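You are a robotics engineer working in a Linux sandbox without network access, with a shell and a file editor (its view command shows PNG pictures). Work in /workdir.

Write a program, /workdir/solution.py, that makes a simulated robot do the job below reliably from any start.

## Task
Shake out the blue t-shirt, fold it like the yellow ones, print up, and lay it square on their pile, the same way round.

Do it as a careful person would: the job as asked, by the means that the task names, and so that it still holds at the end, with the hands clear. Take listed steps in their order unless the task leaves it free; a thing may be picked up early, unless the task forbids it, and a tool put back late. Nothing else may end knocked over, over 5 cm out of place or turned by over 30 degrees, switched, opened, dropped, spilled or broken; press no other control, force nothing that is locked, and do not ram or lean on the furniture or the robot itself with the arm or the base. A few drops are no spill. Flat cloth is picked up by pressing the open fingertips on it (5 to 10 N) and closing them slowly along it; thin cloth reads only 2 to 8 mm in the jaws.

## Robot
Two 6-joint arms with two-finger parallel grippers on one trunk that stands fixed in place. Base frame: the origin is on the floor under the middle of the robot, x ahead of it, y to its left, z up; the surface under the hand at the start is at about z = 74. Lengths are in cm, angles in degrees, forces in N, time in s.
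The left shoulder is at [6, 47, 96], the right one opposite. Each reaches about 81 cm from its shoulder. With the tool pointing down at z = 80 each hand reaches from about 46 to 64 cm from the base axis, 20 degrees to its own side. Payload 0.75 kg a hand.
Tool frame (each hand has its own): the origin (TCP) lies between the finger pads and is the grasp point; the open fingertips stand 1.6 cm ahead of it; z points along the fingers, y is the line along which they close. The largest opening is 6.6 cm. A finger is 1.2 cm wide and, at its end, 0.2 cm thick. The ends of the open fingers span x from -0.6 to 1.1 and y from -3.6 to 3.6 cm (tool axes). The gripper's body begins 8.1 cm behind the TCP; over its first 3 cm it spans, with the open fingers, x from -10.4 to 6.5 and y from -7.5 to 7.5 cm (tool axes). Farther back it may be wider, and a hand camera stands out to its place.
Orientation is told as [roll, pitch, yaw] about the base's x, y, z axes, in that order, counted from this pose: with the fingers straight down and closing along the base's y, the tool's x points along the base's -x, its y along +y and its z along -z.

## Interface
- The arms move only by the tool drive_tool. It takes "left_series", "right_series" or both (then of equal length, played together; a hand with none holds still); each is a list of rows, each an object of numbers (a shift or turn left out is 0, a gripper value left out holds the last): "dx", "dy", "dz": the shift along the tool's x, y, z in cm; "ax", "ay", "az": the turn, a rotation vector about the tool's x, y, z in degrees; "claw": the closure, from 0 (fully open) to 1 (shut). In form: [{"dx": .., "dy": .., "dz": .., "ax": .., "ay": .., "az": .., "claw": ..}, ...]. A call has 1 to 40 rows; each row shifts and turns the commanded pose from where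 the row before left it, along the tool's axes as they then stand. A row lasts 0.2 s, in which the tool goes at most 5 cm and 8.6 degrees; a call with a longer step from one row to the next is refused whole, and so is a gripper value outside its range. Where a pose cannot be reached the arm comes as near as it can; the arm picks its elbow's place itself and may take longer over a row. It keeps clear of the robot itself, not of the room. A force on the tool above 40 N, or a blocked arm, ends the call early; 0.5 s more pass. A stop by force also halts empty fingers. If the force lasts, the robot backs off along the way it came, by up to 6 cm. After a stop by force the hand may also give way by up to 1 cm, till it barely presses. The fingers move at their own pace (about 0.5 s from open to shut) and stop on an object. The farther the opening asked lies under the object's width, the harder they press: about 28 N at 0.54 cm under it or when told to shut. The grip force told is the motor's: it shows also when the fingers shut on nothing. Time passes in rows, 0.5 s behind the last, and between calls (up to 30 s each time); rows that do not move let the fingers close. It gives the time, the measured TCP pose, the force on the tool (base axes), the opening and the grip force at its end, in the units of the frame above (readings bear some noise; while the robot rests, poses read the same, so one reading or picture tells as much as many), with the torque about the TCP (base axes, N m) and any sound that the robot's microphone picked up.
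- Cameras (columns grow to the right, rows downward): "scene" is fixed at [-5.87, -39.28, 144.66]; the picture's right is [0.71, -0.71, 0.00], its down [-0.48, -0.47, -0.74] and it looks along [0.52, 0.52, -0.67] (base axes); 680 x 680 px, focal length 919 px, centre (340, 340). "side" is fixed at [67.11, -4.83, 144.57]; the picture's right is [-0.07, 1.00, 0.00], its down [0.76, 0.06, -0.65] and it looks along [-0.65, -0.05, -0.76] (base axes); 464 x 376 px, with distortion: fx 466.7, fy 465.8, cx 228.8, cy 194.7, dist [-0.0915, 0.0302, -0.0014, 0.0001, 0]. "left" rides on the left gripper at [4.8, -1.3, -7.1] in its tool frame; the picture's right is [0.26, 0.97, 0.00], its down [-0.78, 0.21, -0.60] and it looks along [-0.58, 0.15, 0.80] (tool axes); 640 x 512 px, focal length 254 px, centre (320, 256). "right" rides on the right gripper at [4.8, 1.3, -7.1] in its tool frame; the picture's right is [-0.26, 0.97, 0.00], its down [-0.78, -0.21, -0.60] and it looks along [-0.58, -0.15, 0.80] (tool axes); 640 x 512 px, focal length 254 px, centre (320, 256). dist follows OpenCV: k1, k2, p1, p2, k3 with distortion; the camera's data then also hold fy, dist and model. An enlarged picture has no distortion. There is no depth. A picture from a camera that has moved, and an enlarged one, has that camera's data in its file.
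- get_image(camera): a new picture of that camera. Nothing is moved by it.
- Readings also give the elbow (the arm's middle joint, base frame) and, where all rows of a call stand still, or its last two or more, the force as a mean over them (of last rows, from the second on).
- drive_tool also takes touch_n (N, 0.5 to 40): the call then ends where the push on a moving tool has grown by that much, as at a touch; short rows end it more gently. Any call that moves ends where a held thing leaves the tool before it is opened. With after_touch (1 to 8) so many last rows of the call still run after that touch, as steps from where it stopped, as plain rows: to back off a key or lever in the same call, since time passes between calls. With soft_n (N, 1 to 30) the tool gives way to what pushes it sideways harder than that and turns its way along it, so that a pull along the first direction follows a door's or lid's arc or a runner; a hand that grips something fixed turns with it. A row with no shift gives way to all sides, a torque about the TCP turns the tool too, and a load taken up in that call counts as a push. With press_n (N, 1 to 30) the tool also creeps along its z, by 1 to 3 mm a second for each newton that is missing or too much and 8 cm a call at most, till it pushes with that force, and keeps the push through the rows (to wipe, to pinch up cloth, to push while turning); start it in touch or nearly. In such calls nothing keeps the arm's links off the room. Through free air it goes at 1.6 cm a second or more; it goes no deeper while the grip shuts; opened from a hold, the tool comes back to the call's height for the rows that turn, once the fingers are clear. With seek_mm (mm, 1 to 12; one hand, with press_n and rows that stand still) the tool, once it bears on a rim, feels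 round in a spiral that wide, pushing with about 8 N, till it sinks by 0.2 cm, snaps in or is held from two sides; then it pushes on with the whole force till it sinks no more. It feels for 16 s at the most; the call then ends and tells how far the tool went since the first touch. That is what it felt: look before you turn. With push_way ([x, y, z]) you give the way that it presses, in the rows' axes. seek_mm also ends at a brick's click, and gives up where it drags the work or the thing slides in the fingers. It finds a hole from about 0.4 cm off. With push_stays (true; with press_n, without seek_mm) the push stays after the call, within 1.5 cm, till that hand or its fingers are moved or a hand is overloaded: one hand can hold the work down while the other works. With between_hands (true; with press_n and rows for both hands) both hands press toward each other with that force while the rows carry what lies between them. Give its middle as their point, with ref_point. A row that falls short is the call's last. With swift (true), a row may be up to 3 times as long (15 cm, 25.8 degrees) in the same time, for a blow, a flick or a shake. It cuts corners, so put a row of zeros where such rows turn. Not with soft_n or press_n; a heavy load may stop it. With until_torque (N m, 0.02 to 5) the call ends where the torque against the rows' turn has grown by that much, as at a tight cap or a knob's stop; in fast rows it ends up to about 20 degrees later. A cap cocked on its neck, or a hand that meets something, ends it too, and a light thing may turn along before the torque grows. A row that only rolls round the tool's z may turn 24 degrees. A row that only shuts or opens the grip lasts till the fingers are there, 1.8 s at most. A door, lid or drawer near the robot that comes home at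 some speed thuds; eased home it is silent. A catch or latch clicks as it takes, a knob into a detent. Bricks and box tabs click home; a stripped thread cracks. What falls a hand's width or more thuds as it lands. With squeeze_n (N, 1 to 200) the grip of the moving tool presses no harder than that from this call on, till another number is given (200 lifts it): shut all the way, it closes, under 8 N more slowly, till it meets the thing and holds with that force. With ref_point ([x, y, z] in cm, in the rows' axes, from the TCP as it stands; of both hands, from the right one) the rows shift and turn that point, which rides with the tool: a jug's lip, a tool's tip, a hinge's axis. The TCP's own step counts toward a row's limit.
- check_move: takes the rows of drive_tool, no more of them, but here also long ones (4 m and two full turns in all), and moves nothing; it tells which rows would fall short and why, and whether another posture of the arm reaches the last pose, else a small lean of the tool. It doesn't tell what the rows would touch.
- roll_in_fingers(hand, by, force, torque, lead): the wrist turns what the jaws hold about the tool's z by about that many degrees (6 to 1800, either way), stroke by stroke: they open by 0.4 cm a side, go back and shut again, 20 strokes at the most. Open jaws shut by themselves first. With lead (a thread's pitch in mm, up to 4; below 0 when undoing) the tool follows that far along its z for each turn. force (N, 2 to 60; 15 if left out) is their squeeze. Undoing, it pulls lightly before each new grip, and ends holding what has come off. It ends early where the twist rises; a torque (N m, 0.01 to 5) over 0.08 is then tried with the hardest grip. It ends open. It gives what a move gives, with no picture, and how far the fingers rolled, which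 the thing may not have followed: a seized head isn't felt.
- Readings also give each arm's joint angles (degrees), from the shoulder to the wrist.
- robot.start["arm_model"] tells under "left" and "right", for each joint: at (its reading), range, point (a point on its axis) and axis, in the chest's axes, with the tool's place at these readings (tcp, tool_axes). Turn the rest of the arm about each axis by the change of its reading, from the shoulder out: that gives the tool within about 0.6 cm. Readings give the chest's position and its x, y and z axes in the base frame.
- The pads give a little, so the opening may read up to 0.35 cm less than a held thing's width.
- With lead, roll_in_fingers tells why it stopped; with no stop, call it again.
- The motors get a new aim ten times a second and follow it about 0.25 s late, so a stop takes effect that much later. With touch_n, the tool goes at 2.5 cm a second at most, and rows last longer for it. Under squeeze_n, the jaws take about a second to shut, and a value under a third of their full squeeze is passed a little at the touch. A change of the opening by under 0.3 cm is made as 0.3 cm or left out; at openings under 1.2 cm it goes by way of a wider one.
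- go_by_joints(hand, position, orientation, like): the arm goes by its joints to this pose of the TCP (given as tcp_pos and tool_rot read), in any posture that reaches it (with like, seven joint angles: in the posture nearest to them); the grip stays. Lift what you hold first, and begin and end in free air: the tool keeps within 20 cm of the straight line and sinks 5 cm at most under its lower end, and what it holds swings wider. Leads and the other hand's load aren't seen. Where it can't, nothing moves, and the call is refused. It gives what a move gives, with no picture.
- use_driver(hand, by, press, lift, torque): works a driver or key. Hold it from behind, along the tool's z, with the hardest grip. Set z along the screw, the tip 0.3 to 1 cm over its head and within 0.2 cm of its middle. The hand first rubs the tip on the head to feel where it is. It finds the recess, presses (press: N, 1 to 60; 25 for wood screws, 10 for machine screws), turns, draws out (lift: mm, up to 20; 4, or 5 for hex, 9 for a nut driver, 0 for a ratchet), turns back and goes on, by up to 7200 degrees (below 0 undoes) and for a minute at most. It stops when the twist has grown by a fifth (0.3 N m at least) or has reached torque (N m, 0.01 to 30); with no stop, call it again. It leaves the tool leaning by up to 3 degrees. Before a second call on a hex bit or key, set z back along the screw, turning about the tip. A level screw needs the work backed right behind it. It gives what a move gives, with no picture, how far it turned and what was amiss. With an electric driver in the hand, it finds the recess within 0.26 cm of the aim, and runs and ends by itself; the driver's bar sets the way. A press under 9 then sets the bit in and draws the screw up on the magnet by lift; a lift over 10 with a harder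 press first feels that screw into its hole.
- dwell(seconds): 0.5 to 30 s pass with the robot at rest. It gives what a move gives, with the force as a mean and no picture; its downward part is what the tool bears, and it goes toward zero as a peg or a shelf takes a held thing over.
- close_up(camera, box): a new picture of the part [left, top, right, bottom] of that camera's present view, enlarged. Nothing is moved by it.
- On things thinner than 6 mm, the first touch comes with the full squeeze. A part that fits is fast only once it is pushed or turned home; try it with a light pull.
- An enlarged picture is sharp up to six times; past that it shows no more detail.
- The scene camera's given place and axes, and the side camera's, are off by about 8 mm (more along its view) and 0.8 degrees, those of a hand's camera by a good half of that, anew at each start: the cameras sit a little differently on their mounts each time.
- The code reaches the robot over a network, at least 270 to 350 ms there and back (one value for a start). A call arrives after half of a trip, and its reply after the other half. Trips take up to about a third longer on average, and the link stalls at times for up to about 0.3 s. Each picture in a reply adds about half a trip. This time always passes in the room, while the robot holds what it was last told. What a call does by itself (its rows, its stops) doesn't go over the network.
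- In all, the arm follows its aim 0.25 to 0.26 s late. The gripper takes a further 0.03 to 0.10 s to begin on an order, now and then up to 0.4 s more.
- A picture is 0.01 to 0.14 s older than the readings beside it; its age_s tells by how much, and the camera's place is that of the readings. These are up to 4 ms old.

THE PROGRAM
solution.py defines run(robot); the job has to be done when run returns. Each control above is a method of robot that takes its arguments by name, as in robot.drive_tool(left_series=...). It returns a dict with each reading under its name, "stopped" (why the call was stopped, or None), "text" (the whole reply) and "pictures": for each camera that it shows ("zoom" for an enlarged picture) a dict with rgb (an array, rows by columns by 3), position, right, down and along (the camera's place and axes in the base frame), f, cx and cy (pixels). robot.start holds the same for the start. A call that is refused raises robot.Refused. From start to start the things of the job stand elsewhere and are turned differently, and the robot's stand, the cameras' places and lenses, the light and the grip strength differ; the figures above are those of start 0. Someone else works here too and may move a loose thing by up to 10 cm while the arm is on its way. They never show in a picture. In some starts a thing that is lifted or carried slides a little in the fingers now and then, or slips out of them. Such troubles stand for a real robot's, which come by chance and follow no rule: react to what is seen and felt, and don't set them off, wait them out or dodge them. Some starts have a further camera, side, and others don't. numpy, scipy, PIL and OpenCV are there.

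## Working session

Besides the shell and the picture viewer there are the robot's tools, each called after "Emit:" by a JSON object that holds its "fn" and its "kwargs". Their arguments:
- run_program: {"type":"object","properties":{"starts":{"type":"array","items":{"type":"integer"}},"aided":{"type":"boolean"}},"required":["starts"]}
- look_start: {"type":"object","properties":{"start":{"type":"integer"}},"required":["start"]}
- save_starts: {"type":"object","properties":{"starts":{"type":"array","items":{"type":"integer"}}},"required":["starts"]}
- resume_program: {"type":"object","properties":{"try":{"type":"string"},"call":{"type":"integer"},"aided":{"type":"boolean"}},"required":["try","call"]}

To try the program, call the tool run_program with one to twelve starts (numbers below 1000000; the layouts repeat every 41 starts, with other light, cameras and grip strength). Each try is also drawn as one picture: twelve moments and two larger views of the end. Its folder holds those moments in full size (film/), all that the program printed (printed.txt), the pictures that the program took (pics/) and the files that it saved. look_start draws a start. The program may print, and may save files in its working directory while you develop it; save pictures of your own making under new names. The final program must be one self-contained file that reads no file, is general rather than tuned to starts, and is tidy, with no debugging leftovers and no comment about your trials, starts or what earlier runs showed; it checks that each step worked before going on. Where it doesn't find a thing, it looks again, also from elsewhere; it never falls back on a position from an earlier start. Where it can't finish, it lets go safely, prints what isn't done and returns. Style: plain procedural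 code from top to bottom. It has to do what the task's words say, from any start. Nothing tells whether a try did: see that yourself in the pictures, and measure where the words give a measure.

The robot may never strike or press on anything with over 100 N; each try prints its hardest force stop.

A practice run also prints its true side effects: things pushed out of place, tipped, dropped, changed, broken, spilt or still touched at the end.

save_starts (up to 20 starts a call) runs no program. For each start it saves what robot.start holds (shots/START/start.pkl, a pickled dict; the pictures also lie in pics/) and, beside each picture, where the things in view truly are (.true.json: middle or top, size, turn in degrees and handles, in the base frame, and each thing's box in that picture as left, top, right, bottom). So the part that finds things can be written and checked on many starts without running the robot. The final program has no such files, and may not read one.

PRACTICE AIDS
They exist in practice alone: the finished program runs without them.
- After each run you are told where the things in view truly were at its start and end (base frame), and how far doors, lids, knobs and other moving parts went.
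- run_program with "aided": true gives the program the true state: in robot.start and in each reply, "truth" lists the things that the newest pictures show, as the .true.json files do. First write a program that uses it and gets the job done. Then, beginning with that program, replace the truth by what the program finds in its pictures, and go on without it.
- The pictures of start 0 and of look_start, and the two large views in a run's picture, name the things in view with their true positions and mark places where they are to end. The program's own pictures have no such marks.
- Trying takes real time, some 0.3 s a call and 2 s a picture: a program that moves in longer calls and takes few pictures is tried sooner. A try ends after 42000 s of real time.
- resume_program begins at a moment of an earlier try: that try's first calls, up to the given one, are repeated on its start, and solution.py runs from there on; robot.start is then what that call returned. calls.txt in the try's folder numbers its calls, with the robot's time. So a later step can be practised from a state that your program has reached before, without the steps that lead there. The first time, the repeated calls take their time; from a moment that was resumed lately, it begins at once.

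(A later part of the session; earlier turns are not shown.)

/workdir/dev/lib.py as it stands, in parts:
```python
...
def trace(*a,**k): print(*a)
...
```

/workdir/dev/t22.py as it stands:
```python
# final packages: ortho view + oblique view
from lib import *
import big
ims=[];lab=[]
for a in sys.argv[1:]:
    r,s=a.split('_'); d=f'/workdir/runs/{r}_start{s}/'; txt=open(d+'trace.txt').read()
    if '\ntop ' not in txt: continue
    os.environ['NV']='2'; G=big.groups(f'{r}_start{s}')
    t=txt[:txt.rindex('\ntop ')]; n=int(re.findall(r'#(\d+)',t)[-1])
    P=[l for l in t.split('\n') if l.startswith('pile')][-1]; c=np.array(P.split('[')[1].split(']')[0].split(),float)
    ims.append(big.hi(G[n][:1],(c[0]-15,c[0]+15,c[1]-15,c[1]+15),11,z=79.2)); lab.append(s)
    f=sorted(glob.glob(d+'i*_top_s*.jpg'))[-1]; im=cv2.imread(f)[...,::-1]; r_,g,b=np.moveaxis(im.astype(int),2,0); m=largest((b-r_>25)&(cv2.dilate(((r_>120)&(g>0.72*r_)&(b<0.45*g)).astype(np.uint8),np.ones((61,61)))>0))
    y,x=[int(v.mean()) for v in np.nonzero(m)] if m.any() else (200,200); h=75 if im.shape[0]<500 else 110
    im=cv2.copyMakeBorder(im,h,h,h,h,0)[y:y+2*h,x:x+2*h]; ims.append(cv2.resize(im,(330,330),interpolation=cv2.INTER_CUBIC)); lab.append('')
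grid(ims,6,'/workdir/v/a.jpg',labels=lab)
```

Emit:
{"fn": "run_program", "kwargs": {"starts": [61,62,64,65,67,69,70,71,72,85,96,101]}}

```text
start 61: the program ran to its end; ended at 489 s after 213 calls; force stops 0; side effects: none; picture: runs/014_start61/film.png
truly, at the start (base frame, cm): blue t-shirt middle [40.1, -2.7, 77.2], its own corners (two of the hem, then the upper outer ends) [[32.2, -3.5, 74.1], [39.4, -2.3, 74.1], [45.5, -12.3, 74.1], [34.2, 4.8, 74.1]], the middle of its top edge [48.5, -4.5, 74.5], 20% lying open; folded yellow t-shirt middle [46.0, 35.1, 77.1], turned -70.0 degrees; folded yellow t-shirt middle [47.3, 35.0, 75.0], turned -72.0 degrees; checked napkin middle [40.2, -43.4, 76.5], its own corners [[38.0, -43.2, 75.2], [38.1, -31.9, 74.4], [40.0, -54.7, 77.2], [36.7, -49.5, 74.0]], 19% lying open
truly, at the end (base frame, cm): blue t-shirt middle [50.0, 14.8, 75.0], its own corners (two of the hem, then the upper outer ends) [[31.5, 9.5, 74.2], [49.9, -11.0, 75.1], [39.7, 18.6, 74.1], [51.1, 28.2, 75.1]], the middle of its top edge [61.9, 25.4, 74.2], 51% lying open; folded yellow t-shirt middle [46.6, 36.0, 77.1], turned -70.0 degrees; folded yellow t-shirt middle [46.8, 36.3, 75.0], turned -68.0 degrees; checked napkin middle [40.2, -43.4, 76.5], its own corners [[38.0, -43.2, 75.2], [38.1, -31.9, 74.4], [40.0, -54.7, 77.2], [36.7, -49.5, 74.0]], 19% lying open
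Looking again: the shirt has been moved
Looking again: the shirt has been moved
Not done: the blue shirt did not come to lie neatly on the pile

start 62: the program ran to its end; ended at 285 s after 137 calls; force stops 0; side effects: none; picture: runs/014_start62/film.png
truly, at the start (base frame, cm): blue t-shirt middle [32.5, 0.4, 77.2], its own corners (two of the hem, then the upper outer ends) [[24.7, 1.2, 74.1], [31.9, 0.8, 74.1], [35.8, -10.2, 74.1], [28.4, 8.9, 74.1]], the middle of its top edge [40.4, -3.2, 74.5], 20% lying open; checked napkin middle [35.2, -43.4, 76.5], its own corners [[33.0, -43.2, 75.2], [33.1, -31.9, 74.4], [35.0, -54.7, 77.2], [31.7, -49.5, 74.0]], 19% lying open; folded yellow t-shirt middle [40.8, 30.6, 77.1], turned -79.0 degrees; folded yellow t-shirt middle [42.2, 30.7, 75.0], turned -82.0 degrees
truly, at the end (base frame, cm): blue t-shirt middle [39.3, 30.8, 79.8], its own corners (two of the hem, then the upper outer ends) [[44.2, 35.7, 79.6], [44.9, 30.6, 79.4], [41.6, 33.0, 78.8], [42.1, 34.1, 79.3]], the middle of its top edge [50.4, 32.3, 78.3], 28% lying open; folded yellow t-shirt middle [40.4, 31.1, 77.1], turned -79.0 degrees; folded yellow t-shirt middle [41.9, 31.8, 75.0], turned -79.0 degrees; checked napkin middle [35.2, -43.4, 76.5], its own corners [[33.0, -43.2, 75.2], [33.1, -31.9, 74.4], [35.0, -54.7, 77.2], [31.7, -49.5, 74.0]], 19% lying open
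neat True
The blue shirt lies folded on the pile.

start 64: the program ran to its end; ended at 361 s after 163 calls; force stops 0; side effects: none; picture: runs/014_start64/film.png
truly, at the start (base frame, cm): blue t-shirt middle [38.9, -9.9, 77.2], its own corners (two of the hem, then the upper outer ends) [[31.0, -9.4, 74.1], [38.3, -9.5, 74.1], [42.7, -20.3, 74.1], [34.3, -1.6, 74.1]], the middle of its top edge [47.0, -13.1, 74.5], 21% lying open; folded yellow t-shirt middle [45.4, 38.0, 77.1], turned -89.0 degrees; folded yellow t-shirt middle [46.5, 37.2, 75.0], turned -91.0 degrees; checked napkin middle [40.2, -43.4, 76.5], its own corners [[38.0, -43.2, 75.2], [38.1, -31.9, 74.4], [40.0, -54.7, 77.2], [36.7, -49.5, 74.0]], 19% lying open
truly, at the end (base frame, cm): blue t-shirt middle [42.7, 38.1, 79.8], its own corners (two of the hem, then the upper outer ends) [[48.7, 43.1, 79.0], [48.5, 35.6, 79.8], [45.8, 37.6, 79.6], [46.5, 39.8, 78.8]], the middle of its top edge [54.6, 37.9, 78.9], 29% lying open; folded yellow t-shirt middle [43.7, 38.2, 77.1], turned -89.0 degrees; folded yellow t-shirt middle [45.4, 38.5, 75.0], turned -88.0 degrees; checked napkin middle [40.2, -43.4, 76.5], its own corners [[38.0, -43.2, 75.2], [38.1, -31.9, 74.4], [40.0, -54.7, 77.2], [36.7, -49.5, 74.0]], 19% lying open
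neat True
The blue shirt lies folded on the pile.

start 65: the program ran to its end; ended at 290 s after 137 calls; force stops 0; side effects: none; picture: runs/014_start65/film.png
truly, at the start (base frame, cm): blue t-shirt middle [31.4, -12.4, 77.2], its own corners (two of the hem, then the upper outer ends) [[23.5, -11.6, 74.1], [30.8, -12.0, 74.1], [34.8, -22.9, 74.1], [27.2, -4.0, 74.1]], the middle of its top edge [39.4, -16.0, 74.5], 20% lying open; checked napkin middle [35.2, -48.4, 76.5], its own corners [[33.0, -48.2, 75.2], [33.1, -36.9, 74.4], [35.0, -59.7, 77.2], [31.7, -54.5, 74.0]], 19% lying open; folded yellow t-shirt middle [41.1, 32.7, 77.1], turned -93.0 degrees; folded yellow t-shirt middle [42.1, 31.6, 75.0], turned -95.0 degrees
truly, at the end (base frame, cm): blue t-shirt middle [40.4, 32.5, 79.7], its own corners (two of the hem, then the upper outer ends) [[45.6, 34.1, 79.8], [46.3, 28.8, 79.6], [44.8, 31.7, 78.6], [46.6, 31.7, 78.3]], the middle of its top edge [51.9, 31.3, 79.0], 28% lying open; folded yellow t-shirt middle [41.2, 32.8, 77.1], turned -91.0 degrees; folded yellow t-shirt middle [42.5, 32.8, 75.0], turned -91.0 degrees; checked napkin middle [35.2, -48.4, 76.5], its own corners [[33.0, -48.2, 75.2], [33.1, -36.9, 74.4], [35.0, -59.7, 77.2], [31.7, -54.5, 74.0]], 19% lying open
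neat True
The blue shirt lies folded on the pile.

start 67: the program ran to its end; ended at 319 s after 148 calls; force stops 0; side effects: none; picture: runs/014_start67/film.png
truly, at the start (base frame, cm): blue t-shirt middle [35.5, -16.1, 77.2], its own corners (two of the hem, then the upper outer ends) [[27.9, -18.6, 74.1], [34.7, -15.9, 74.1], [42.8, -24.4, 74.1], [28.2, -10.1, 74.1]], the middle of its top edge [44.1, -16.2, 74.5], 20% lying open; folded yellow t-shirt middle [40.9, 17.0, 77.1], turned -87.0 degrees; folded yellow t-shirt middle [42.1, 16.3, 75.0], turned -90.0 degrees; checked napkin middle [35.2, -53.4, 76.5], its own corners [[33.0, -53.2, 75.2], [33.1, -41.9, 74.4], [35.0, -64.7, 77.2], [31.7, -59.5, 74.0]], 19% lying open
truly, at the end (base frame, cm): blue t-shirt middle [40.4, 16.9, 79.6], its own corners (two of the hem, then the upper outer ends) [[47.9, 20.3, 79.8], [48.8, 8.4, 78.9], [46.6, 15.6, 78.7], [46.3, 20.5, 79.8]], the middle of its top edge [50.9, 17.0, 78.3], 28% lying open; folded yellow t-shirt middle [41.1, 16.8, 77.1], turned -92.0 degrees; folded yellow t-shirt middle [42.4, 16.5, 75.0], turned -93.0 degrees; checked napkin middle [35.2, -53.4, 76.5], its own corners [[33.0, -53.2, 75.2], [33.1, -41.9, 74.4], [35.0, -64.7, 77.2], [31.7, -59.5, 74.0]], 19% lying open
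neat True
The blue shirt lies folded on the pile.

start 69: the program ran to its end; ended at 285 s after 140 calls; force stops 0; side effects: none; picture: runs/014_start69/film.png
truly, at the start (base frame, cm): blue t-shirt middle [31.8, -11.5, 77.2], its own corners (two of the hem, then the upper outer ends) [[24.4, -14.4, 74.1], [31.0, -11.4, 74.1], [39.5, -19.4, 74.1], [24.2, -5.9, 74.1]], the middle of its top edge [40.5, -11.1, 74.5], 20% lying open; folded yellow t-shirt middle [41.0, 33.1, 77.1], turned -104.0 degrees; folded yellow t-shirt middle [41.7, 32.0, 75.0], turned -107.0 degrees; checked napkin middle [35.2, -43.4, 76.5], its own corners [[33.0, -43.2, 75.2], [33.1, -31.9, 74.4], [35.0, -54.7, 77.2], [31.7, -49.5, 74.0]], 19% lying open
truly, at the end (base frame, cm): blue t-shirt middle [39.8, 33.2, 79.7], its own corners (two of the hem, then the upper outer ends) [[46.1, 39.0, 80.2], [47.3, 24.7, 78.7], [45.0, 32.8, 79.6], [44.2, 36.9, 80.1]], the middle of its top edge [50.6, 30.6, 78.3], 29% lying open; folded yellow t-shirt middle [40.6, 33.3, 77.1], turned -103.0 degrees; folded yellow t-shirt middle [41.4, 32.3, 75.0], turned -104.0 degrees; checked napkin middle [35.2, -43.4, 76.5], its own corners [[33.0, -43.2, 75.2], [33.1, -31.9, 74.4], [35.0, -54.7, 77.2], [31.7, -49.5, 74.0]], 19% lying open
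neat True
The blue shirt lies folded on the pile.

start 70: the program ran to its end; ended at 468 s after 203 calls; force stops 0; side effects: none; picture: runs/014_start70/film.png
truly, at the start (base frame, cm): blue t-shirt middle [37.4, -8.7, 77.2], its own corners (two of the hem, then the upper outer ends) [[29.9, -11.3, 74.1], [36.7, -8.6, 74.1], [44.9, -16.8, 74.1], [30.0, -2.8, 74.1]], the middle of its top edge [46.1, -8.6, 74.5], 21% lying open; checked napkin middle [40.2, -43.4, 76.5], its own corners [[38.0, -43.2, 75.2], [38.1, -31.9, 74.4], [40.0, -54.7, 77.2], [36.7, -49.5, 74.0]], 19% lying open
truly, at the end (base frame, cm): blue t-shirt middle [51.8, -3.0, 74.8], its own corners (two of the hem, then the upper outer ends) [[59.7, 22.0, 74.3], [39.5, 13.7, 74.5], [42.1, -21.4, 74.5], [44.8, -5.4, 74.1]], the middle of its top edge [56.1, -21.8, 74.2], 54% lying open; folded yellow t-shirt middle [43.7, 37.4, 77.1], turned -81.0 degrees; folded yellow t-shirt middle [45.3, 38.4, 75.0], turned -81.0 degrees; checked napkin middle [40.2, -43.4, 76.5], its own corners [[38.0, -43.2, 75.2], [38.1, -31.9, 74.4], [40.0, -54.7, 77.2], [36.7, -49.5, 74.0]], 19% lying open
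Looking again: the shirt has been moved
Looking again: the shirt has been moved
Not done: the blue shirt did not come to lie neatly on the pile

start 71: the program ran to its end; ended at 297 s after 136 calls; force stops 0; side effects: none; picture: runs/014_start71/film.png
truly, at the start (base frame, cm): blue t-shirt middle [32.5, -7.2, 77.2], its own corners (two of the hem, then the upper outer ends) [[24.9, -9.4, 74.1], [31.7, -7.0, 74.1], [39.5, -15.7, 74.1], [25.4, -1.0, 74.1]], the middle of its top edge [41.2, -7.6, 74.5], 21% lying open; checked napkin middle [35.2, -48.4, 76.5], its own corners [[33.0, -48.2, 75.2], [33.1, -36.9, 74.4], [35.0, -59.7, 77.2], [31.7, -54.5, 74.0]], 19% lying open; folded yellow t-shirt middle [40.9, 31.6, 77.1], turned -96.0 degrees; folded yellow t-shirt middle [41.8, 30.1, 75.0], turned -99.0 degrees
truly, at the end (base frame, cm): blue t-shirt middle [39.3, 31.7, 79.8], its own corners (two of the hem, then the upper outer ends) [[44.1, 38.2, 78.6], [45.9, 26.4, 79.7], [44.9, 30.5, 78.3], [45.1, 32.2, 78.4]], the middle of its top edge [50.2, 32.1, 78.3], 28% lying open; folded yellow t-shirt middle [40.5, 32.0, 77.1], turned -96.0 degrees; folded yellow t-shirt middle [41.7, 31.4, 75.0], turned -97.0 degrees; checked napkin middle [35.2, -48.4, 76.5], its own corners [[33.0, -48.2, 75.2], [33.1, -36.9, 74.4], [35.0, -59.7, 77.2], [31.7, -54.5, 74.0]], 19% lying open
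neat True
The blue shirt lies folded on the pile.

start 72: the program ran to its end; ended at 514 s after 228 calls; force stops 0; side effects: none; picture: runs/014_start72/film.png
truly, at the start (base frame, cm): blue t-shirt middle [39.4, -10.7, 77.2], its own corners (two of the hem, then the upper outer ends) [[32.3, -14.3, 74.1], [38.6, -10.7, 74.1], [47.9, -17.8, 74.1], [31.3, -5.9, 74.1]], the middle of its top edge [48.0, -9.5, 74.5], 21% lying open; checked napkin middle [40.2, -43.4, 76.5], its own corners [[38.0, -43.2, 75.2], [38.1, -31.9, 74.4], [40.0, -54.7, 77.2], [36.7, -49.5, 74.0]], 19% lying open; folded yellow t-shirt middle [45.7, 30.6, 77.1], turned -75.0 degrees; folded yellow t-shirt middle [47.1, 30.7, 75.0], turned -78.0 degrees
truly, at the end (base frame, cm): blue t-shirt middle [48.9, 14.8, 75.3], its own corners (two of the hem, then the upper outer ends) [[32.4, 17.3, 76.5], [27.5, 11.2, 75.1], [51.1, 4.0, 74.2], [59.8, 19.1, 74.4]], the middle of its top edge [63.8, 7.9, 74.2], 37% lying open; folded yellow t-shirt middle [46.3, 30.2, 77.1], turned -75.0 degrees; folded yellow t-shirt middle [46.8, 31.1, 75.0], turned -76.0 degrees; checked napkin middle [40.2, -43.4, 76.5], its own corners [[38.0, -43.2, 75.2], [38.1, -31.9, 74.4], [40.0, -54.7, 77.2], [36.7, -49.5, 74.0]], 19% lying open
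Looking again: the shirt has been moved
Looking again: the shirt has been moved
Looking again: the shirt has been moved
Not done: the blue shirt did not come to lie neatly on the pile

start 85: the program ran to its end; ended at 341 s after 153 calls; force stops 0; side effects: none; picture: runs/014_start85/film.png
truly, at the start (base frame, cm): blue t-shirt middle [38.5, -18.1, 77.2], its own corners (two of the hem, then the upper outer ends) [[30.7, -19.5, 74.1], [37.8, -17.9, 74.1], [44.6, -27.3, 74.1], [32.1, -11.2, 74.1]], the middle of its top edge [47.1, -19.4, 74.5], 20% lying open; checked napkin middle [40.2, -53.4, 76.5], its own corners [[38.0, -53.2, 75.2], [38.1, -41.9, 74.4], [40.0, -64.7, 77.2], [36.7, -59.5, 74.0]], 19% lying open; folded yellow t-shirt middle [45.2, 22.2, 77.1], turned -69.0 degrees; folded yellow t-shirt middle [46.5, 22.0, 75.0], turned -72.0 degrees
truly, at the end (base frame, cm): blue t-shirt middle [43.8, 22.0, 79.5], its own corners (two of the hem, then the upper outer ends) [[49.0, 27.3, 78.4], [51.5, 19.4, 79.3], [49.2, 23.2, 79.3], [48.7, 27.5, 79.6]], the middle of its top edge [54.9, 24.9, 78.3], 29% lying open; folded yellow t-shirt middle [44.6, 22.0, 77.1], turned -71.0 degrees; folded yellow t-shirt middle [45.7, 22.4, 75.0], turned -71.0 degrees; checked napkin middle [40.2, -53.4, 76.5], its own corners [[38.0, -53.2, 75.2], [38.1, -41.9, 74.4], [40.0, -64.7, 77.2], [36.7, -59.5, 74.0]], 19% lying open
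neat True
The blue shirt lies folded on the pile.

start 96: the program ran to its end; ended at 393 s after 179 calls; force stops 0; side effects: none; picture: runs/014_start96/film.png
truly, at the start (base frame, cm): blue t-shirt middle [39.0, -0.8, 77.2], its own corners (two of the hem, then the upper outer ends) [[31.6, 2.0, 74.1], [38.6, -0.2, 74.1], [39.6, -11.8, 74.1], [37.1, 8.5, 74.1]], the middle of its top edge [45.8, -6.2, 74.5], 21% lying open; checked napkin middle [40.2, -43.4, 76.5], its own corners [[38.0, -43.2, 75.2], [38.1, -31.9, 74.4], [40.0, -54.7, 77.2], [36.7, -49.5, 74.0]], 19% lying open; folded yellow t-shirt middle [45.9, 33.5, 77.1], turned -66.0 degrees
truly, at the end (base frame, cm): blue t-shirt middle [51.8, 2.4, 74.8], its own corners (two of the hem, then the upper outer ends) [[38.2, -16.9, 74.2], [64.7, -21.2, 74.9], [52.7, 8.9, 74.1], [33.7, 15.1, 74.6]], the middle of its top edge [56.6, 18.0, 74.2], 68% lying open; folded yellow t-shirt middle [46.5, 32.8, 77.1], turned -80.0 degrees; folded yellow t-shirt middle [46.9, 33.8, 75.0], turned -84.0 degrees; checked napkin middle [40.2, -43.4, 76.5], its own corners [[38.0, -43.2, 75.2], [38.1, -31.9, 74.4], [40.0, -54.7, 77.2], [36.7, -49.5, 74.0]], 19% lying open
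Looking again: the shirt has been moved
Looking again: the shirt has been moved
Not done: the blue shirt did not come to lie neatly on the pile

start 101: the program ran to its end; ended at 444 s after 195 calls; force stops 0; side effects: none; picture: runs/014_start101/film.png
truly, at the start (base frame, cm): blue t-shirt middle [36.6, -10.3, 77.2], its own corners (two of the hem, then the upper outer ends) [[28.7, -11.1, 74.1], [35.9, -9.9, 74.1], [41.9, -19.9, 74.1], [30.7, -2.8, 74.1]], the middle of its top edge [45.0, -12.1, 74.5], 20% lying open; folded yellow t-shirt middle [45.9, 31.1, 77.1], turned -78.0 degrees; folded yellow t-shirt middle [47.3, 31.2, 75.0], turned -81.0 degrees; checked napkin middle [40.2, -43.4, 76.5], its own corners [[38.0, -43.2, 75.2], [38.1, -31.9, 74.4], [40.0, -54.7, 77.2], [36.7, -49.5, 74.0]], 19% lying open
truly, at the end (base frame, cm): blue t-shirt middle [43.8, 15.4, 75.0], its own corners (two of the hem, then the upper outer ends) [[24.0, 22.4, 74.2], [22.2, 7.8, 74.1], [52.3, 9.5, 74.1], [53.0, 14.1, 74.1]], the middle of its top edge [62.0, 11.4, 74.2], 44% lying open; folded yellow t-shirt middle [46.4, 30.3, 77.1], turned -77.0 degrees; folded yellow t-shirt middle [46.5, 32.0, 75.0], turned -81.0 degrees; checked napkin middle [40.2, -43.4, 76.5], its own corners [[38.0, -43.2, 75.2], [38.1, -31.9, 74.4], [40.0, -54.7, 77.2], [36.7, -49.5, 74.0]], 19% lying open
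Looking again: the shirt has been moved
Looking again: the shirt has been moved
Looking again: the shirt has been moved
Not done: the blue shirt did not come to lie neatly on the pile
```

```bash
cd /workdir; for s in 61 70 72 96 101; do echo == $s; grep -E '^(STEP|lay|push|pile|reach|top |lie|moved|MISHAP|pinch)' runs/014_start$s/trace.txt | uniq | awk '/^lie.*\[\] \[.left., .right.\]/{f=1} f' | cut -c1-150 | head -24; done
```

```text
== 61
lie [24.67  1.58] 0.65 halves [9.38 8.33] length 43.54 ink 25.63 [] ['left', 'right']
pile [45.93 35.76] 21.69 22.51 18.97
push [40.44 23.51] -4.00 to [42.71 23.86] -4.00 [ 0.13 -0.32 -0.94]
pile [44.36 23.8 ] -1.66 23.20 18.74
push [40.44 23.51] -4.00 to [42.4 28.9] -2.83 [ 0.01  0.24 -0.97]
pile [44.02 29.39] -0.88 23.35 18.85
push [40.44 23.51] -4.00 to [41.09 23.48] -4.00 [-0.01 -0.34 -0.94]
pile [42.26 23.93] -3.56 23.31 18.67
push [40.44 23.51] -4.00 to [40.44 23.51] -4.00 [-0.14  0.01 -0.99]
pile [38.59 24.1 ] -3.36 23.46 18.62
push [40.44 23.51] -4.00 to [39.51 29.1 ] -3.68 [ 0.02  0.34 -0.94]
pile [38.7 30.4] 0.04 23.30 18.70
reach (array([29.47, 25.49]), array([ 1.  , -0.03]), 12.0) 20.89 11.21
pinch [(array([45.2,  7.1]), 91, 21), (array([45.3, -2.1]), 91, 39)]
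moved 424.24 157.20
MISHAP the shirt has been moved
STEP lay_on_pile
lie [26.2   9.51] 7.99 halves [8.84 7.44] length 41.20 ink 23.64 [] ['left', 'right']
pile [38.7 30.4] -0.07 23.31 18.70
push [40.44 33.9 ] -4.00 to [40.4 33.9] -4.00 [ 0.    0.34 -0.94]
pile [40.65 34.84] -5.29 23.35 18.77
reach (array([31.  , 30.81]), array([ 0.99, -0.13]), 12.0) 24.34 21.60
pinch [(array([43.5, 17.1]), 98, 24), (array([44.8,  8. ]), 88, 39)]
moved 85.08 56.52
== 70
lie [24.81 -0.87] 0.85 halves [10.    7.35] length 43.50 ink 25.48 [] ['left', 'right']
pile [45.23 37.98] 9.35 22.27 18.72
push [40.32 22.24] -4.00 to [40.32 22.24] -4.00 [ 0.06 -0.34 -0.94]
pile [42.22 22.82] -4.96 22.42 18.59
push [40.32 22.24] -4.00 to [40.32 22.24] -4.00 [-0.14  0.01 -0.99]
pile [38.36 22.67] -4.29 22.51 18.55
push [40.32 22.24] -4.00 to [39.34 27.67] -4.14 [ 0.03  0.34 -0.94]
pile [39.06 28.1 ] -3.39 22.48 18.48
push [40.32 22.24] -4.00 to [40.32 22.24] -4.00 [-0.02 -0.34 -0.94]
pile [39.23 22.03] -6.33 22.43 18.61
push [40.32 22.24] -4.00 to [39.77 27.03] -5.16 [ 0.04  0.34 -0.94]
pile [39.75 27.09] -4.30 22.49 18.62
reach (array([30.29, 22.89]), array([ 0.99, -0.11]), np.float64(14.531295021334152)) 16.64 9.80
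pinch [(array([45.5,  5.3]), 91, 21), (array([45.6, -3.9]), 91, 39)]
moved 154.32 74.04
MISHAP the shirt has been moved
STEP lay_on_pile
lie [25.44  5.17] -0.92 halves [9.31 5.76] length 41.53 ink 23.69 [] ['left']
STEP fold_side
lie [25.44  5.17] -0.92 halves [9.31 5.76] length 41.53 ink 23.69 [] ['left']
STEP spread_by_hem
STEP spread_by_corners
pile [39.75 27.09] -4.44 22.48 18.60
push [41.25 32.09] -4.44 to [41.25 32.09] -4.44 [ 0.03  0.34 -0.94]
== 72
lie [25.89  0.54] 2.30 halves [9.21 8.37] length 43.43 ink 25.55 [] ['left', 'right']
pile [45.4 36.3] -0.03 22.30 18.50
push [40.27 22.88] -4.00 to [40.27 22.88] -4.00 [-0.   -0.34 -0.94]
pile [41.87 23.46] -2.88 22.28 18.55
push [40.27 22.88] -4.00 to [40.27 22.88] -4.00 [-0.24  0.01 -0.97]
pile [38.35 23.18] -4.25 22.53 18.59
push [40.27 22.88] -4.00 to [39.31 28.18] -4.13 [ 0.03  0.34 -0.94]
pile [38.77 28.58] -1.87 22.25 18.44
push [40.27 22.88] -4.00 to [40.27 22.88] -4.00 [-0.01 -0.34 -0.94]
pile [39.06 22.47] -5.17 22.33 18.64
push [40.27 22.88] -4.00 to [39.67 27.47] -4.59 [ 0.03  0.34 -0.94]
pile [39.62 27.73] -1.98 22.35 18.57
reach (array([30.39, 23.14]), array([ 1.  , -0.07]), np.float64(12.641830391276397)) 17.87 10.60
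pinch [(array([46.5,  6.4]), 92, 21), (array([46.8, -2.8]), 92, 39)]
moved 162.68 80.68
MISHAP the shirt has been moved
STEP lay_on_pile
lie [25.63  7.85] -2.48 halves [9.23 8.41] length 42.72 ink 24.81 [] ['left', 'right']
pile [39.6  27.69] 0.12 22.31 18.52
push [40.27 30.08] -4.00 to [40.27 30.08] -4.00 [-0.    0.34 -0.94]
pile [40.44 30.72] -7.03 22.44 18.61
reach (array([30.83, 26.97]), array([ 0.99, -0.16]), 12.0) 19.95 17.80
pinch [(array([45.9, 12. ]), 88, 21), (array([45.5,  2.8]), 88, 39)]
moved 81.56 49.36
== 96
lie [25.76  0.28] 1.71 halves [8.82 8.68] length 43.54 ink 25.36 [] ['left', 'right']
pile [45.73 33.44] 23.53 22.10 18.67
push [40.3  21.86] -4.00 to [43.2  22.43] -1.43 [ 0.14 -0.31 -0.94]
pile [44.46 22.09] 1.57 22.60 18.42
push [40.3  21.86] -4.00 to [42.38 27.5 ] -1.21 [-0.    0.14 -0.99]
pile [42.47 28.14] 2.42 22.84 18.45
push [40.3  21.86] -4.00 to [40.3  21.86] -4.00 [ 0.01 -0.34 -0.94]
pile [40.74 21.66] -1.45 23.19 18.46
reach (array([31.52, 17.  ]), array([ 1.  , -0.06]), np.float64(21.490239738437822)) 11.92 9.60
pinch [(array([46.5,  5.6]), 92, 21), (array([46.7, -3.6]), 92, 39)]
moved 190.24 26.12
MISHAP the shirt has been moved
STEP lay_on_pile
lie [23.74  4.73] 4.65 halves [4.41 7.39] length 42.63 ink 24.37 [] ['right']
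STEP fold_side
lie [23.74  4.73] 4.65 halves [4.41 7.39] length 42.63 ink 24.37 [] ['right']
STEP spread_by_hem
STEP spread_by_corners
pile [40.74 21.67] -1.45 23.21 18.49
push [43.   30.84] -1.45 to [43.   30.84] -1.45 [ 0.01  0.34 -0.94]
pile [42.23 31.71] 2.57 23.33 18.46
pinch [(array([64., 13.]), -60, 27), (array([26.3, -5.2]), -25, 0)]
moved 93.68 0.00
MISHAP the shirt has been moved
== 101
lie [25.4   1.02] -1.66 halves [8.98 8.21] length 43.31 ink 25.63 [] ['left', 'right']
pile [46.38 30.93] 11.52 22.46 18.93
push [40.39 22.43] -4.00 to [43.31 22.62] -4.00 [ 0.07 -0.34 -0.94]
pile [44.63 22.12] -1.15 23.05 18.77
push [40.39 22.43] -4.00 to [42.51 27.63] -2.58 [ 0.    0.14 -0.99]
pile [42.67 28.59] 2.10 23.20 18.77
push [40.39 22.43] -4.00 to [40.39 22.43] -4.00 [ 0.01 -0.34 -0.94]
pile [41.19 22.18] -2.38 24.07 18.48
reach (array([31.81, 17.66]), array([ 1.  , -0.08]), np.float64(20.686360049030014)) 12.30 10.20
pinch [(array([46. ,  5.4]), 88, 21), (array([45.7, -3.8]), 88, 39)]
moved 271.64 63.84
MISHAP the shirt has been moved
STEP lay_on_pile
lie [22.98  6.58] -0.76 halves [6.2 7.5] length 43.55 ink 25.37 [] ['left', 'right']
pile [41.2  22.27] -2.62 24.09 18.67
push [40.39 28.23] -4.00 to [40.39 28.23] -4.00 [ 0.02  0.34 -0.94]
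pile [40.54 30.26] -1.48 23.98 18.59
push [40.39 28.23] -4.00 to [40.39 28.23] -4.00 [-0.01 -0.34 -0.94]
pile [40.53 27.56] -3.18 24.15 18.65
reach (array([31.07, 23.18]), array([ 1.  , -0.09]), np.float64(12.186360049030014)) 17.53 16.00
pinch [(array([43.7, 10.3]), 89, 21), (array([43.6,  1.1]), 89, 39)]
moved 224.88 63.88
MISHAP the shirt has been moved
STEP lay_on_pile
```

```bash
cd /workdir; for s in 62 64 65 67 69 71 85; do echo == $s; grep -E '^(variant|lay|push|pile|reach|top |lie|MISHAP)' runs/014_start$s/trace.txt | uniq | awk '/^variant/{print} /^lie.*\[\] \[.left., .right.\]/{f=1} f' | cut -c1-130 | head -24; done; cd dev; python3 t22.py 014_62 014_64 014_65 014_67 014_69 014_71 014_85 013_49 013_53
```

```text
== 62
variant {'taut': 0.7, 'cap': 1.0}
lie [24.29  1.72] -2.34 halves [9.37 8.21] length 43.42 ink 25.64 [] ['left', 'right']
pile [40.88 30.62] 10.30 22.39 19.05
push [40.34 23.33] -4.00 to [40.34 23.33] -4.00 [ 0.06 -0.34 -0.94]
pile [40.92 23.55] -4.40 22.65 18.72
reach (array([31.43, 19.37]), array([ 0.99, -0.11]), np.float64(19.7842524124292)) 13.20 11.00
lay 21.28 19.78 -2.06 [array([32.2, 29.5, 79.3]), array([31.4, 19. , 80.6])]
top [-0.15 -0.23] 2.00 22.17 19.87 0.94 [-5.88 -0.75]
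push [40.88 30.62] 10.30 to [40.88 30.62] 10.30 [ 0.03  0.34 -0.94]
pile [40.45 30.98] 14.30 22.28 19.78
== 64
variant {'taut': 0.3, 'cap': -0.7}
lie [25.03  1.65] -1.95 halves [10.07  8.6 ] length 43.27 ink 25.59 [] ['left', 'right']
pile [44.98 37.78] 1.15 22.05 18.61
push [40.25 24.13] -4.00 to [40.25 24.13] -4.00 [ 0.01 -0.34 -0.94]
pile [41.76 25.06] -4.77 22.32 18.42
push [40.25 24.13] -4.00 to [40.28 24.54] -4.00 [-0.24  0.02 -0.97]
pile [38.2  24.94] -3.65 22.41 18.41
push [40.25 24.13] -4.00 to [39.23 29.94] -3.83 [ 0.02  0.34 -0.94]
pile [38.92 29.98] -2.80 22.35 18.40
push [40.25 24.13] -4.00 to [40.25 24.13] -4.00 [-0.02 -0.34 -0.94]
pile [38.85 23.6 ] -7.31 22.30 18.52
push [40.25 24.13] -4.00 to [39.21 24.23] -4.00 [ 0.04  0.34 -0.94]
pile [39.34 25.17] -3.62 22.28 18.47
reach (array([30.  , 20.85]), array([ 1. , -0.1]), np.float64(18.399366706844646)) 14.76 11.60
lay 21.10 18.40 -1.67 [array([30.6, 30.6, 79.8]), array([30. , 20.9, 81.1])]
top [-0.23 -0.28] 3.50 22.10 20.48 0.94 [-5.75 -0.8 ]
push [44.98 37.78] 1.15 to [44.98 37.78] 1.15 [ 0.02  0.34 -0.94]
pile [43.22 37.92] 4.65 22.38 20.16
== 65
variant {'taut': 0.7, 'cap': -0.7}
lie [26.14  1.17] -1.99 halves [7.93 8.24] length 43.06 ink 25.65 [] ['left', 'right']
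pile [40.93 32.8 ] -1.63 22.38 18.77
push [40.4  21.49] -4.00 to [40.4  21.49] -4.00 [-0.01 -0.34 -0.94]
pile [40.1  21.61] -5.92 22.52 18.74
reach (array([30.45, 17.68]), array([ 0.99, -0.14]), np.float64(21.691101273840335)) 11.01 9.20
lay 21.39 21.69 -3.93 [array([31.5, 27.8, 79.3]), array([30.4, 17.3, 80.6])]
top [-0.28 -0.45] 0.50 23.05 19.61 0.93 [-5.64  0.31]
push [40.93 32.8 ] -1.63 to [40.93 32.8 ] -1.63 [ 0.04  0.34 -0.94]
pile [40.71 32.74] -1.13 23.09 19.58
== 67
variant {'taut': 0.3, 'cap': 1.0}
lie [24.37  0.08] 1.85 halves [8.66 8.65] length 43.18 ink 25.46 [] ['left', 'right']
pile [42.67 30.87] 3.25 22.06 18.54
push [40.36 21.65] -4.00 to [40.36 21.65] -4.00 [ 0.02 -0.34 -0.94]
pile [41.72 21.36] -5.51 22.26 18.56
reach (array([32.13, 17.36]), array([ 0.99, -0.13]), np.float64(22.82634907364166)) 11.08 9.60
lay 21.33 22.83 -7.36 [array([33.1, 27.1, 79.8]), array([32.1, 17.4, 81.1])]
top [-0.32 -0.14] 2.00 22.20 19.95 0.93 [-5.81  0.35]
push [41.11 17.18] 0.28 to [41.11 17.18] 0.28 [-0.03 -0.34 -0.94]
pile [41.06 16.76] -1.22 22.33 19.72
== 69
variant {'taut': 0.7, 'cap': 1.0}
lie [25.88 -1.53] 2.55 halves [9.96 8.66] length 43.27 ink 25.53 [] ['left', 'right']
pile [42.09 32.41] -14.47 22.27 18.68
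push [40.27 21.87] -4.00 to [40.27 21.87] -4.00 [-0.09 -0.33 -0.94]
pile [40.08 21.99] -3.88 22.14 18.44
reach (array([30.7 , 17.72]), array([ 0.99, -0.1 ]), np.float64(23.14345785131076)) 11.60 9.40
lay 21.14 23.14 -6.43 [array([31.4, 27.9, 79.8]), array([30.7, 17.3, 81.1])]
top [-0.31 -0.61] 2.50 21.97 21.64 0.92 [-5.89 -0.68]
push [42.09 32.41] -14.47 to [42.09 32.41] -14.47 [ 0.02  0.34 -0.94]
pile [41.48 32.22] -9.97 22.10 21.69
== 71
variant {'taut': 0.7, 'cap': -0.7}
lie [24.85  2.8 ] 0.63 halves [8.45 8.9 ] length 43.31 ink 25.69 [] ['left', 'right']
pile [41.77 30.99] -7.62 22.12 18.70
push [40.29 23.99] -4.00 to [40.29 23.99] -4.00 [-0.05 -0.34 -0.94]
pile [40.07 24.77] -4.49 22.32 18.50
reach (array([30.63, 20.6 ]), array([ 0.99, -0.11]), np.float64(18.978645409660675)) 14.34 11.60
lay 21.18 18.98 -5.12 [array([31.4, 30.8, 79.8]), array([30.6, 20.2, 81.1])]
top [-0.36 -0.55] 3.00 22.30 20.68 0.92 [-5.93  0.45]
push [41.77 30.99] -7.62 to [41.77 30.99] -7.62 [ 0.03  0.34 -0.94]
pile [40.99 30.95] -2.62 22.29 20.60
== 85
variant {'taut': 0.7, 'cap': 1.0}
lie [25.48  1.59] 0.74 halves [9.03 8.63] length 42.85 ink 25.34 [] ['left', 'right']
pile [43.17 34.32] 1.81 22.23 18.51
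push [40.35 22.87] -4.00 to [40.35 22.87] -4.00 [ 0.01 -0.34 -0.94]
pile [40.59 22.98] -5.80 22.14 18.62
reach (array([30.99, 19.03]), array([ 0.99, -0.14]), np.float64(21.79325341415021)) 12.64 10.80
lay 21.29 21.79 -6.54 [array([32. , 29.2, 79.8]), array([31. , 18.6, 81.1])]
top [-0.04 -0.04] 0.50 22.96 19.81 0.94 [-5.44  0.11]
push [46.2  21.78] 20.85 to [43.39 30.28] 7.53 [ 0.03  0.34 -0.94]
pile [42.03 30.9 ] 8.53 23.01 19.79
push [46.2  21.78] 20.85 to [46.2  21.78] 20.85 [ 0.05 -0.34 -0.94]
pile [45.45 21.7 ] 19.35 23.00 19.68
```

View /workdir/v/a.jpg

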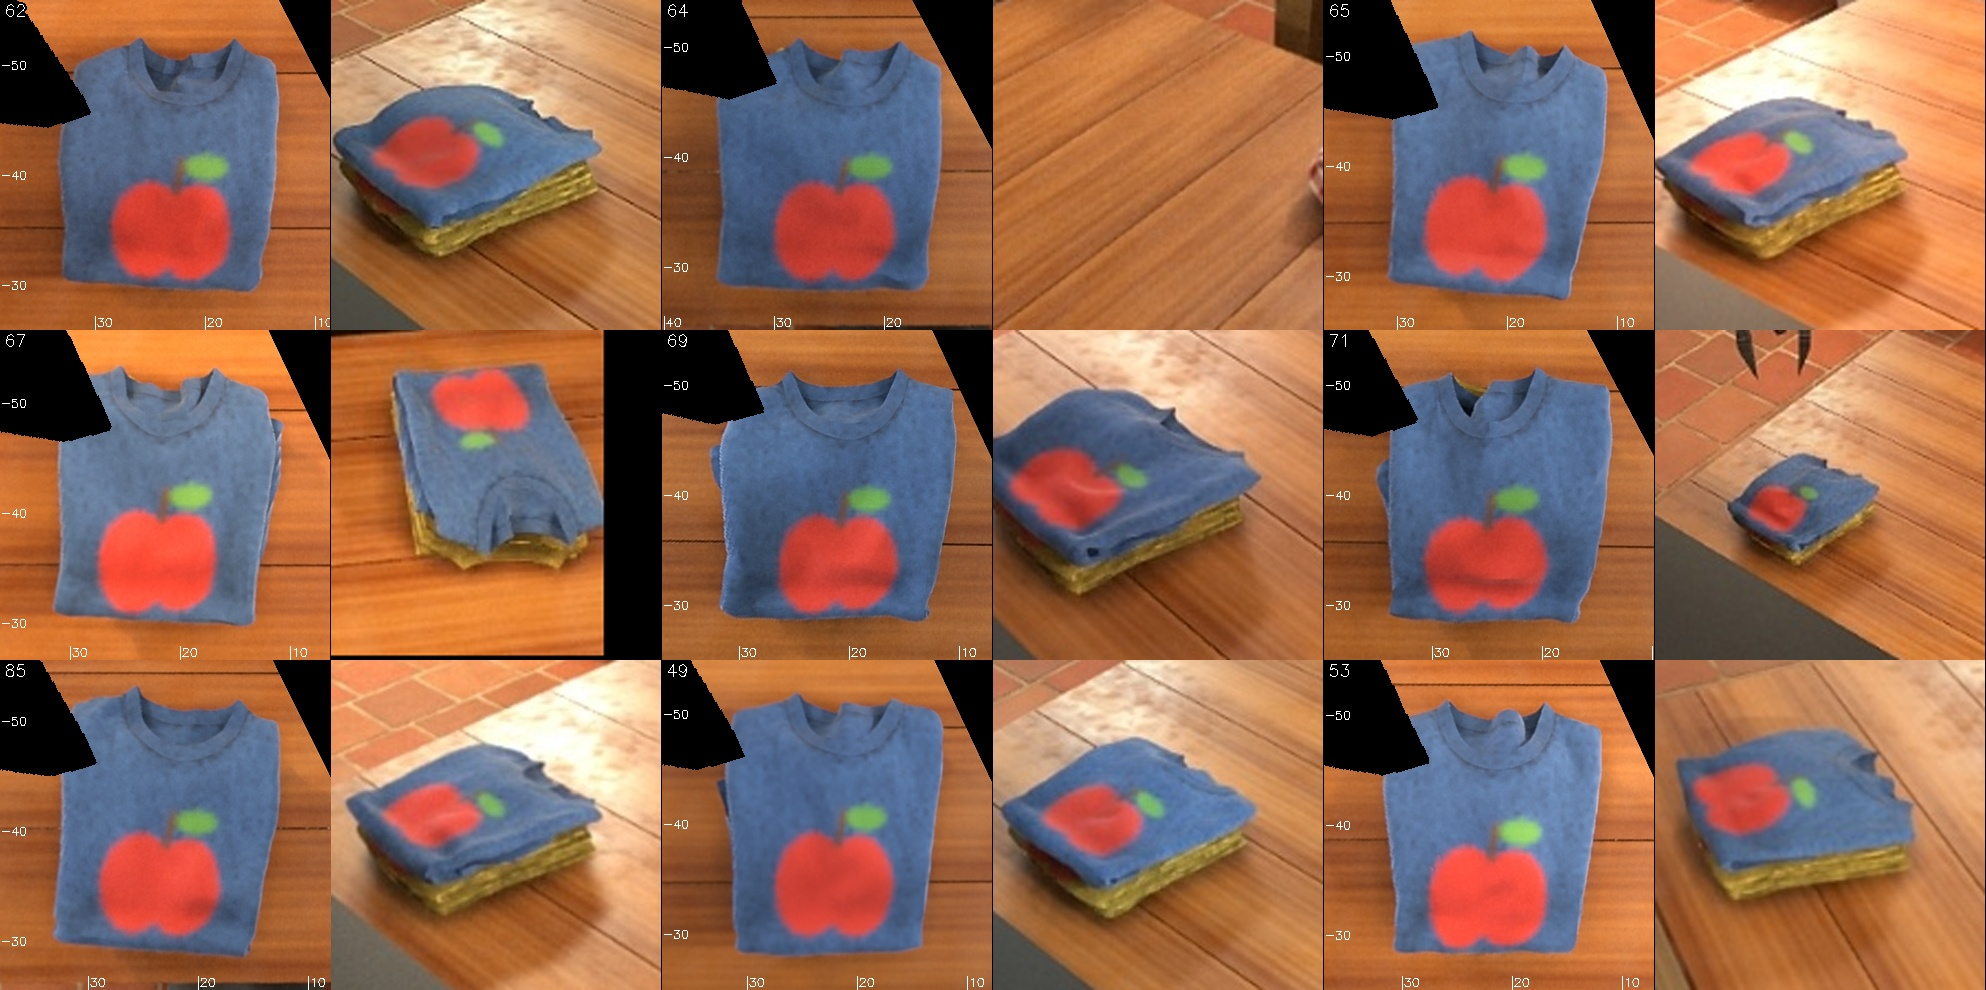

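```bash
cd /workdir/dev; cat > t24.py <<'E'
import sys,re,glob,numpy as np
np.set_printoptions(suppress=True,precision=1,linewidth=200)
R=[]
for d in sorted(sum([glob.glob(f'/workdir/runs/{b}_*') for b in sys.argv[1:]],[])):
    t=open(d+'/trace.txt').read()
    L=[l for l in t.split('\n') if re.match('lie|fold|pinch',l)]
    F=[i for i,l in enumerate(L) if l.startswith('fold')]
    if len(F)<2: continue
    num=lambda l:[float(x) for x in re.findall(r'-?\d+\.?\d*',l)]
    row=[]
    for i in F[:2]:
        a,p,f,b=num(L[i-2]),num(L[i-1]),num(L[i]),num(L[i+1]) if i+1<len(L) and L[i+1].startswith('lie') else [0]*7
        far,near=(p[:4],p[4:]) if p[0]>p[4] else (p[4:],p[:4])
        row+=[a[0]+a[5]-far[0],far[1],near[1],f[0],f[1],b[1]-a[1],b[2]-a[2],b[3],b[4]]
    T=[num(l) for l in t.split('\n') if l.startswith('top [')]
    print(d[-11:],np.array(row[:9]),np.array(row[9:]),T[0][3:5] if T else ''); R.append(row)
R=np.array(R); print(R.mean(0)); print(R.std(0)); y=R[:,16]-R[:,7]; print('unroll',y.mean(),y.std(),np.array([np.corrcoef(R[:,k],y)[0,1] for k in range(18)])*10)
E
python3 t24.py 013 014; python3 t21.py 014_62 014_64 014_65 014_67 014_69 014_71 014_85 013_49 013_53
```

```text
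013_start42 [ 5.1  4.9  5.8 12.2  2.5  4.8 -1.5  7.7 15.9] [ 4.9 -6.4 -4.5 11.2  1.5 -2.1 -1.3  7.9  8.5] [22.12, 20.89]
013_start46 [ 5.7  5.1  6.1 11.7  3.   5.  -1.2  8.  16.3] [ 5.9 -6.2 -4.4 11.2  1.5 -4.3  3.   9.5  8.7] [22.5, 18.72]
013_start47 [ 4.8  5.8  5.9 11.7  3.   4.8 -1.2  7.8 16.2] [ 5.4 -5.2 -4.3 11.7  1.  -3.6  2.3  9.1  8. ] [20.27, 18.2]
013_start48 [ 5.6  5.2  5.9 11.7  3.   4.6 -0.9  7.7 16.2] [ 5.7 -6.3 -4.9 12.2  0.5 -2.6  2.4  8.   8.4] [21.47, 18.54]
013_start49 [ 5.3  5.   6.  11.7  3.   4.6 -1.1  7.7 15.8] [ 5.1 -6.5 -4.8 11.7  1.  -3.1  1.9  9.   8. ] [23.08, 19.79]
013_start50 [ 4.8  6.1  6.3 11.7  3.   4.2  0.3  7.9 16.1] [ 5.4 -5.1 -5.1 11.2  1.5 -3.   0.2  7.9  8.1] [20.85, 20.62]
013_start53 [ 5.3  5.1  5.8 11.7  3.   4.7 -1.5  8.1 16.2] [ 4.7 -6.4 -4.7 11.7  1.  -3.2  2.6  8.1  8.2] [22.13, 19.49]
013_start55 [ 4.2  7.1  6.1 11.7  3.   4.9 -1.6  7.6 16.1] [ 6.3 -4.5 -4.4 12.2  0.5 -3.7  3.5  8.5  8.6] [20.55, 17.85]
013_start56 [ 4.4  5.9  5.8 11.7  3.   4.9 -1.3  7.  15.9] [ 5.6 -5.  -4.3 11.7  1.  -4.1  3.6  8.   8.1] [20.59, 16.55]
013_start57 [ 5.6  5.1  5.8 12.2  2.5  3.8 -0.7  8.  16.1] [ 4.4 -6.6 -5.4 11.7  1.  -4.3  3.3  9.4  7.4] [21.48, 17.72]
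013_start60 [ 4.4  5.5  5.9 11.2  3.5  6.  -2.5  8.2 16.2] [ 5.9 -5.4 -3.4 11.2  1.5 -3.4  1.9  9.2  8.2] [18.83, 17.53]
14_start101 [ 5.5  5.1  5.8 11.7  3.   5.8 -2.5  8.3 16.4] [ 5.9 -6.1 -3.7 11.2  1.5 -3.5  2.1  9.   8.2] 
014_start61 [ 4.   6.9  6.3 11.7  3.   5.8 -2.4  8.1 16.1] [ 6.6 -4.3 -3.4 11.7  1.  -3.3  2.2  9.4  8.3] 
014_start62 [ 5.2  4.8  6.1 11.2  3.5  6.1 -2.6  8.  16.4] [ 6.  -6.2 -3.3 12.2  0.5 -3.2  2.2  9.4  8.2] [22.17, 19.87]
014_start64 [ 4.2  6.6  6.3 11.7  3.   5.9 -3.   8.6 16.2] [ 5.8 -5.3 -3.7 11.2  1.5 -3.1  0.5 10.1  8.6] [22.1, 20.48]
014_start65 [ 5.2  4.7  6.1 11.7  3.   4.7 -0.2  7.4 16. ] [ 5.8 -6.1 -4.6 11.7  1.  -2.5  0.3  7.9  8.2] [23.05, 19.61]
014_start67 [ 4.   5.9  5.9 11.2  3.5  5.4 -1.7  7.2 15.8] [ 5.4 -4.8 -3.7 11.2  1.5 -4.2  3.6  8.7  8.7] [22.2, 19.95]
014_start69 [ 4.1  8.   6.7 13.2  1.5  2.4 -0.7  8.1 16. ] [ 5.2 -5.9 -6.6 11.7  1.  -3.2  1.4 10.   8.7] [21.97, 21.64]
014_start70 [ 4.7  6.3  6.3 11.7  3.   5.3 -3.3  8.  16. ] [ 4.1 -6.3 -4.1 11.2  1.5 -5.2  4.2 10.   7.3] 
014_start71 [ 4.   6.2  6.4 11.2  3.5  5.7  0.1  7.1 15.6] [ 7.2 -3.8 -3.5 11.7  1.  -2.   0.8  8.4  8.9] [22.3, 20.68]
014_start72 [ 4.4  6.4  6.2 11.2  3.5  5.2 -0.1  7.9 16.2] [ 6.8 -4.  -4.  11.2  1.5 -3.7  2.1  9.2  8.4] 
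014_start85 [ 4.1  6.9  5.7 11.2  3.5  6.  -3.1  7.1 16. ] [ 6.3 -4.1 -3.3 11.2  1.5 -3.1  2.   9.   8.6] [22.96, 19.81]
014_start96 [ 4.8  5.8  6.1 11.7  3.   3.2  1.4  7.9 15.6] [ 6.1 -5.4 -6.  12.2  0.5 -1.8  0.7  8.8  8.7] 
[ 4.8  5.8  6.1 11.7  3.   4.9 -1.4  7.8 16.1  5.7 -5.5 -4.4 11.6  1.1 -3.3  2.   8.9  8.3]
[0.6 0.8 0.2 0.4 0.4 0.9 1.2 0.4 0.2 0.7 0.9 0.8 0.4 0.4 0.8 1.3 0.7 0.4]
unroll 1.0852173913043477 0.5559548743434471 [-4.   4.8  3.2 -0.2  0.2  1.5 -3.6 -0.2 -0.9  0.7  2.4  1.8 -1.5  1.5 -4.7  4.1  8.1 -0.3]
014_62 {'taut': 0.7, 'cap': 1.0}
    L  9.2  9.4  9.4  9.4 10.0  ->   9.6  9.8 10.2 10.6 10.2 10.0    1.0
    R  8.2  8.2  8.2  8.6  8.8  ->   8.4  8.8  9.0  8.8  8.8  8.6    0.5
014_64 {'taut': 0.3, 'cap': -0.7}
    L  9.8 10.0 10.0 10.0 10.4  ->  10.4 10.4 10.6 11.0 11.4 11.0    1.3
    R  8.6  8.6  8.6  9.0  9.2  ->   8.8  8.6  9.0  9.2  9.0  8.6    0.3
014_65 {'taut': 0.7, 'cap': -0.7}
    L  8.2  8.0  8.0  8.0  8.0  ->   8.4  8.4  8.8  9.2  9.6  9.4    1.6
    R  8.6  8.4  8.2  8.4  8.8  ->   8.2  9.0  9.4  9.8  9.8  9.8    1.3
014_67 {'taut': 0.3, 'cap': 1.0}
    L  9.2  9.0  8.6  8.4  8.6  ->   8.8  8.6  9.0  9.6 10.0  9.8    1.5
    R  8.6  8.8  8.6  9.8  9.2  ->   9.2  9.2  9.8 10.2 10.2 10.2    1.0
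014_69 {'taut': 0.7, 'cap': 1.0}
    L 10.0 10.2 10.0  9.6 10.0  ->  10.2 10.0 10.8 11.8 11.0 10.6    1.9
    R  8.6  8.6  8.6  8.8  9.0  ->   8.6  9.2  9.6 10.0 10.0  9.8    1.2
014_71 {'taut': 0.7, 'cap': -0.7}
    L  8.6  8.4  8.6  8.2  8.6  ->   8.2  8.6  9.2 10.4  9.6  9.4    1.9
    R  8.6  8.8  9.0  9.6  9.4  ->   8.8  9.8 10.2 10.4 10.6 10.6    1.3
014_85 {'taut': 0.7, 'cap': 1.0}
    L  8.8  9.0  9.0  8.8  9.2  ->   9.0  9.2  9.4  9.6 10.0 10.0    1.0
    R  8.0  8.4  8.4  9.0  8.8  ->   9.0  9.2  9.6 10.0 10.0  9.8    1.3
013_49 {'gap': 6.2, 'taut': 0.3, 'twist': 0}
    L  8.6  8.8  9.0  8.6  9.0  ->   8.8  9.2  9.8 10.8 10.6 10.4    1.9
    R  7.4  7.6  7.8  8.2  8.8  ->   8.2  8.6  8.8  8.8  9.2  9.0    0.9
013_53 {'gap': 6.2, 'taut': 0.3, 'twist': 25}
    L  7.8  8.0  8.2  8.2  8.2  ->   8.2  8.4  9.0  9.6  9.8  9.8    1.6
    R  7.6  7.8  8.0  8.4  9.0  ->   8.2  8.8  9.2  9.6  9.8  9.8    1.3
```

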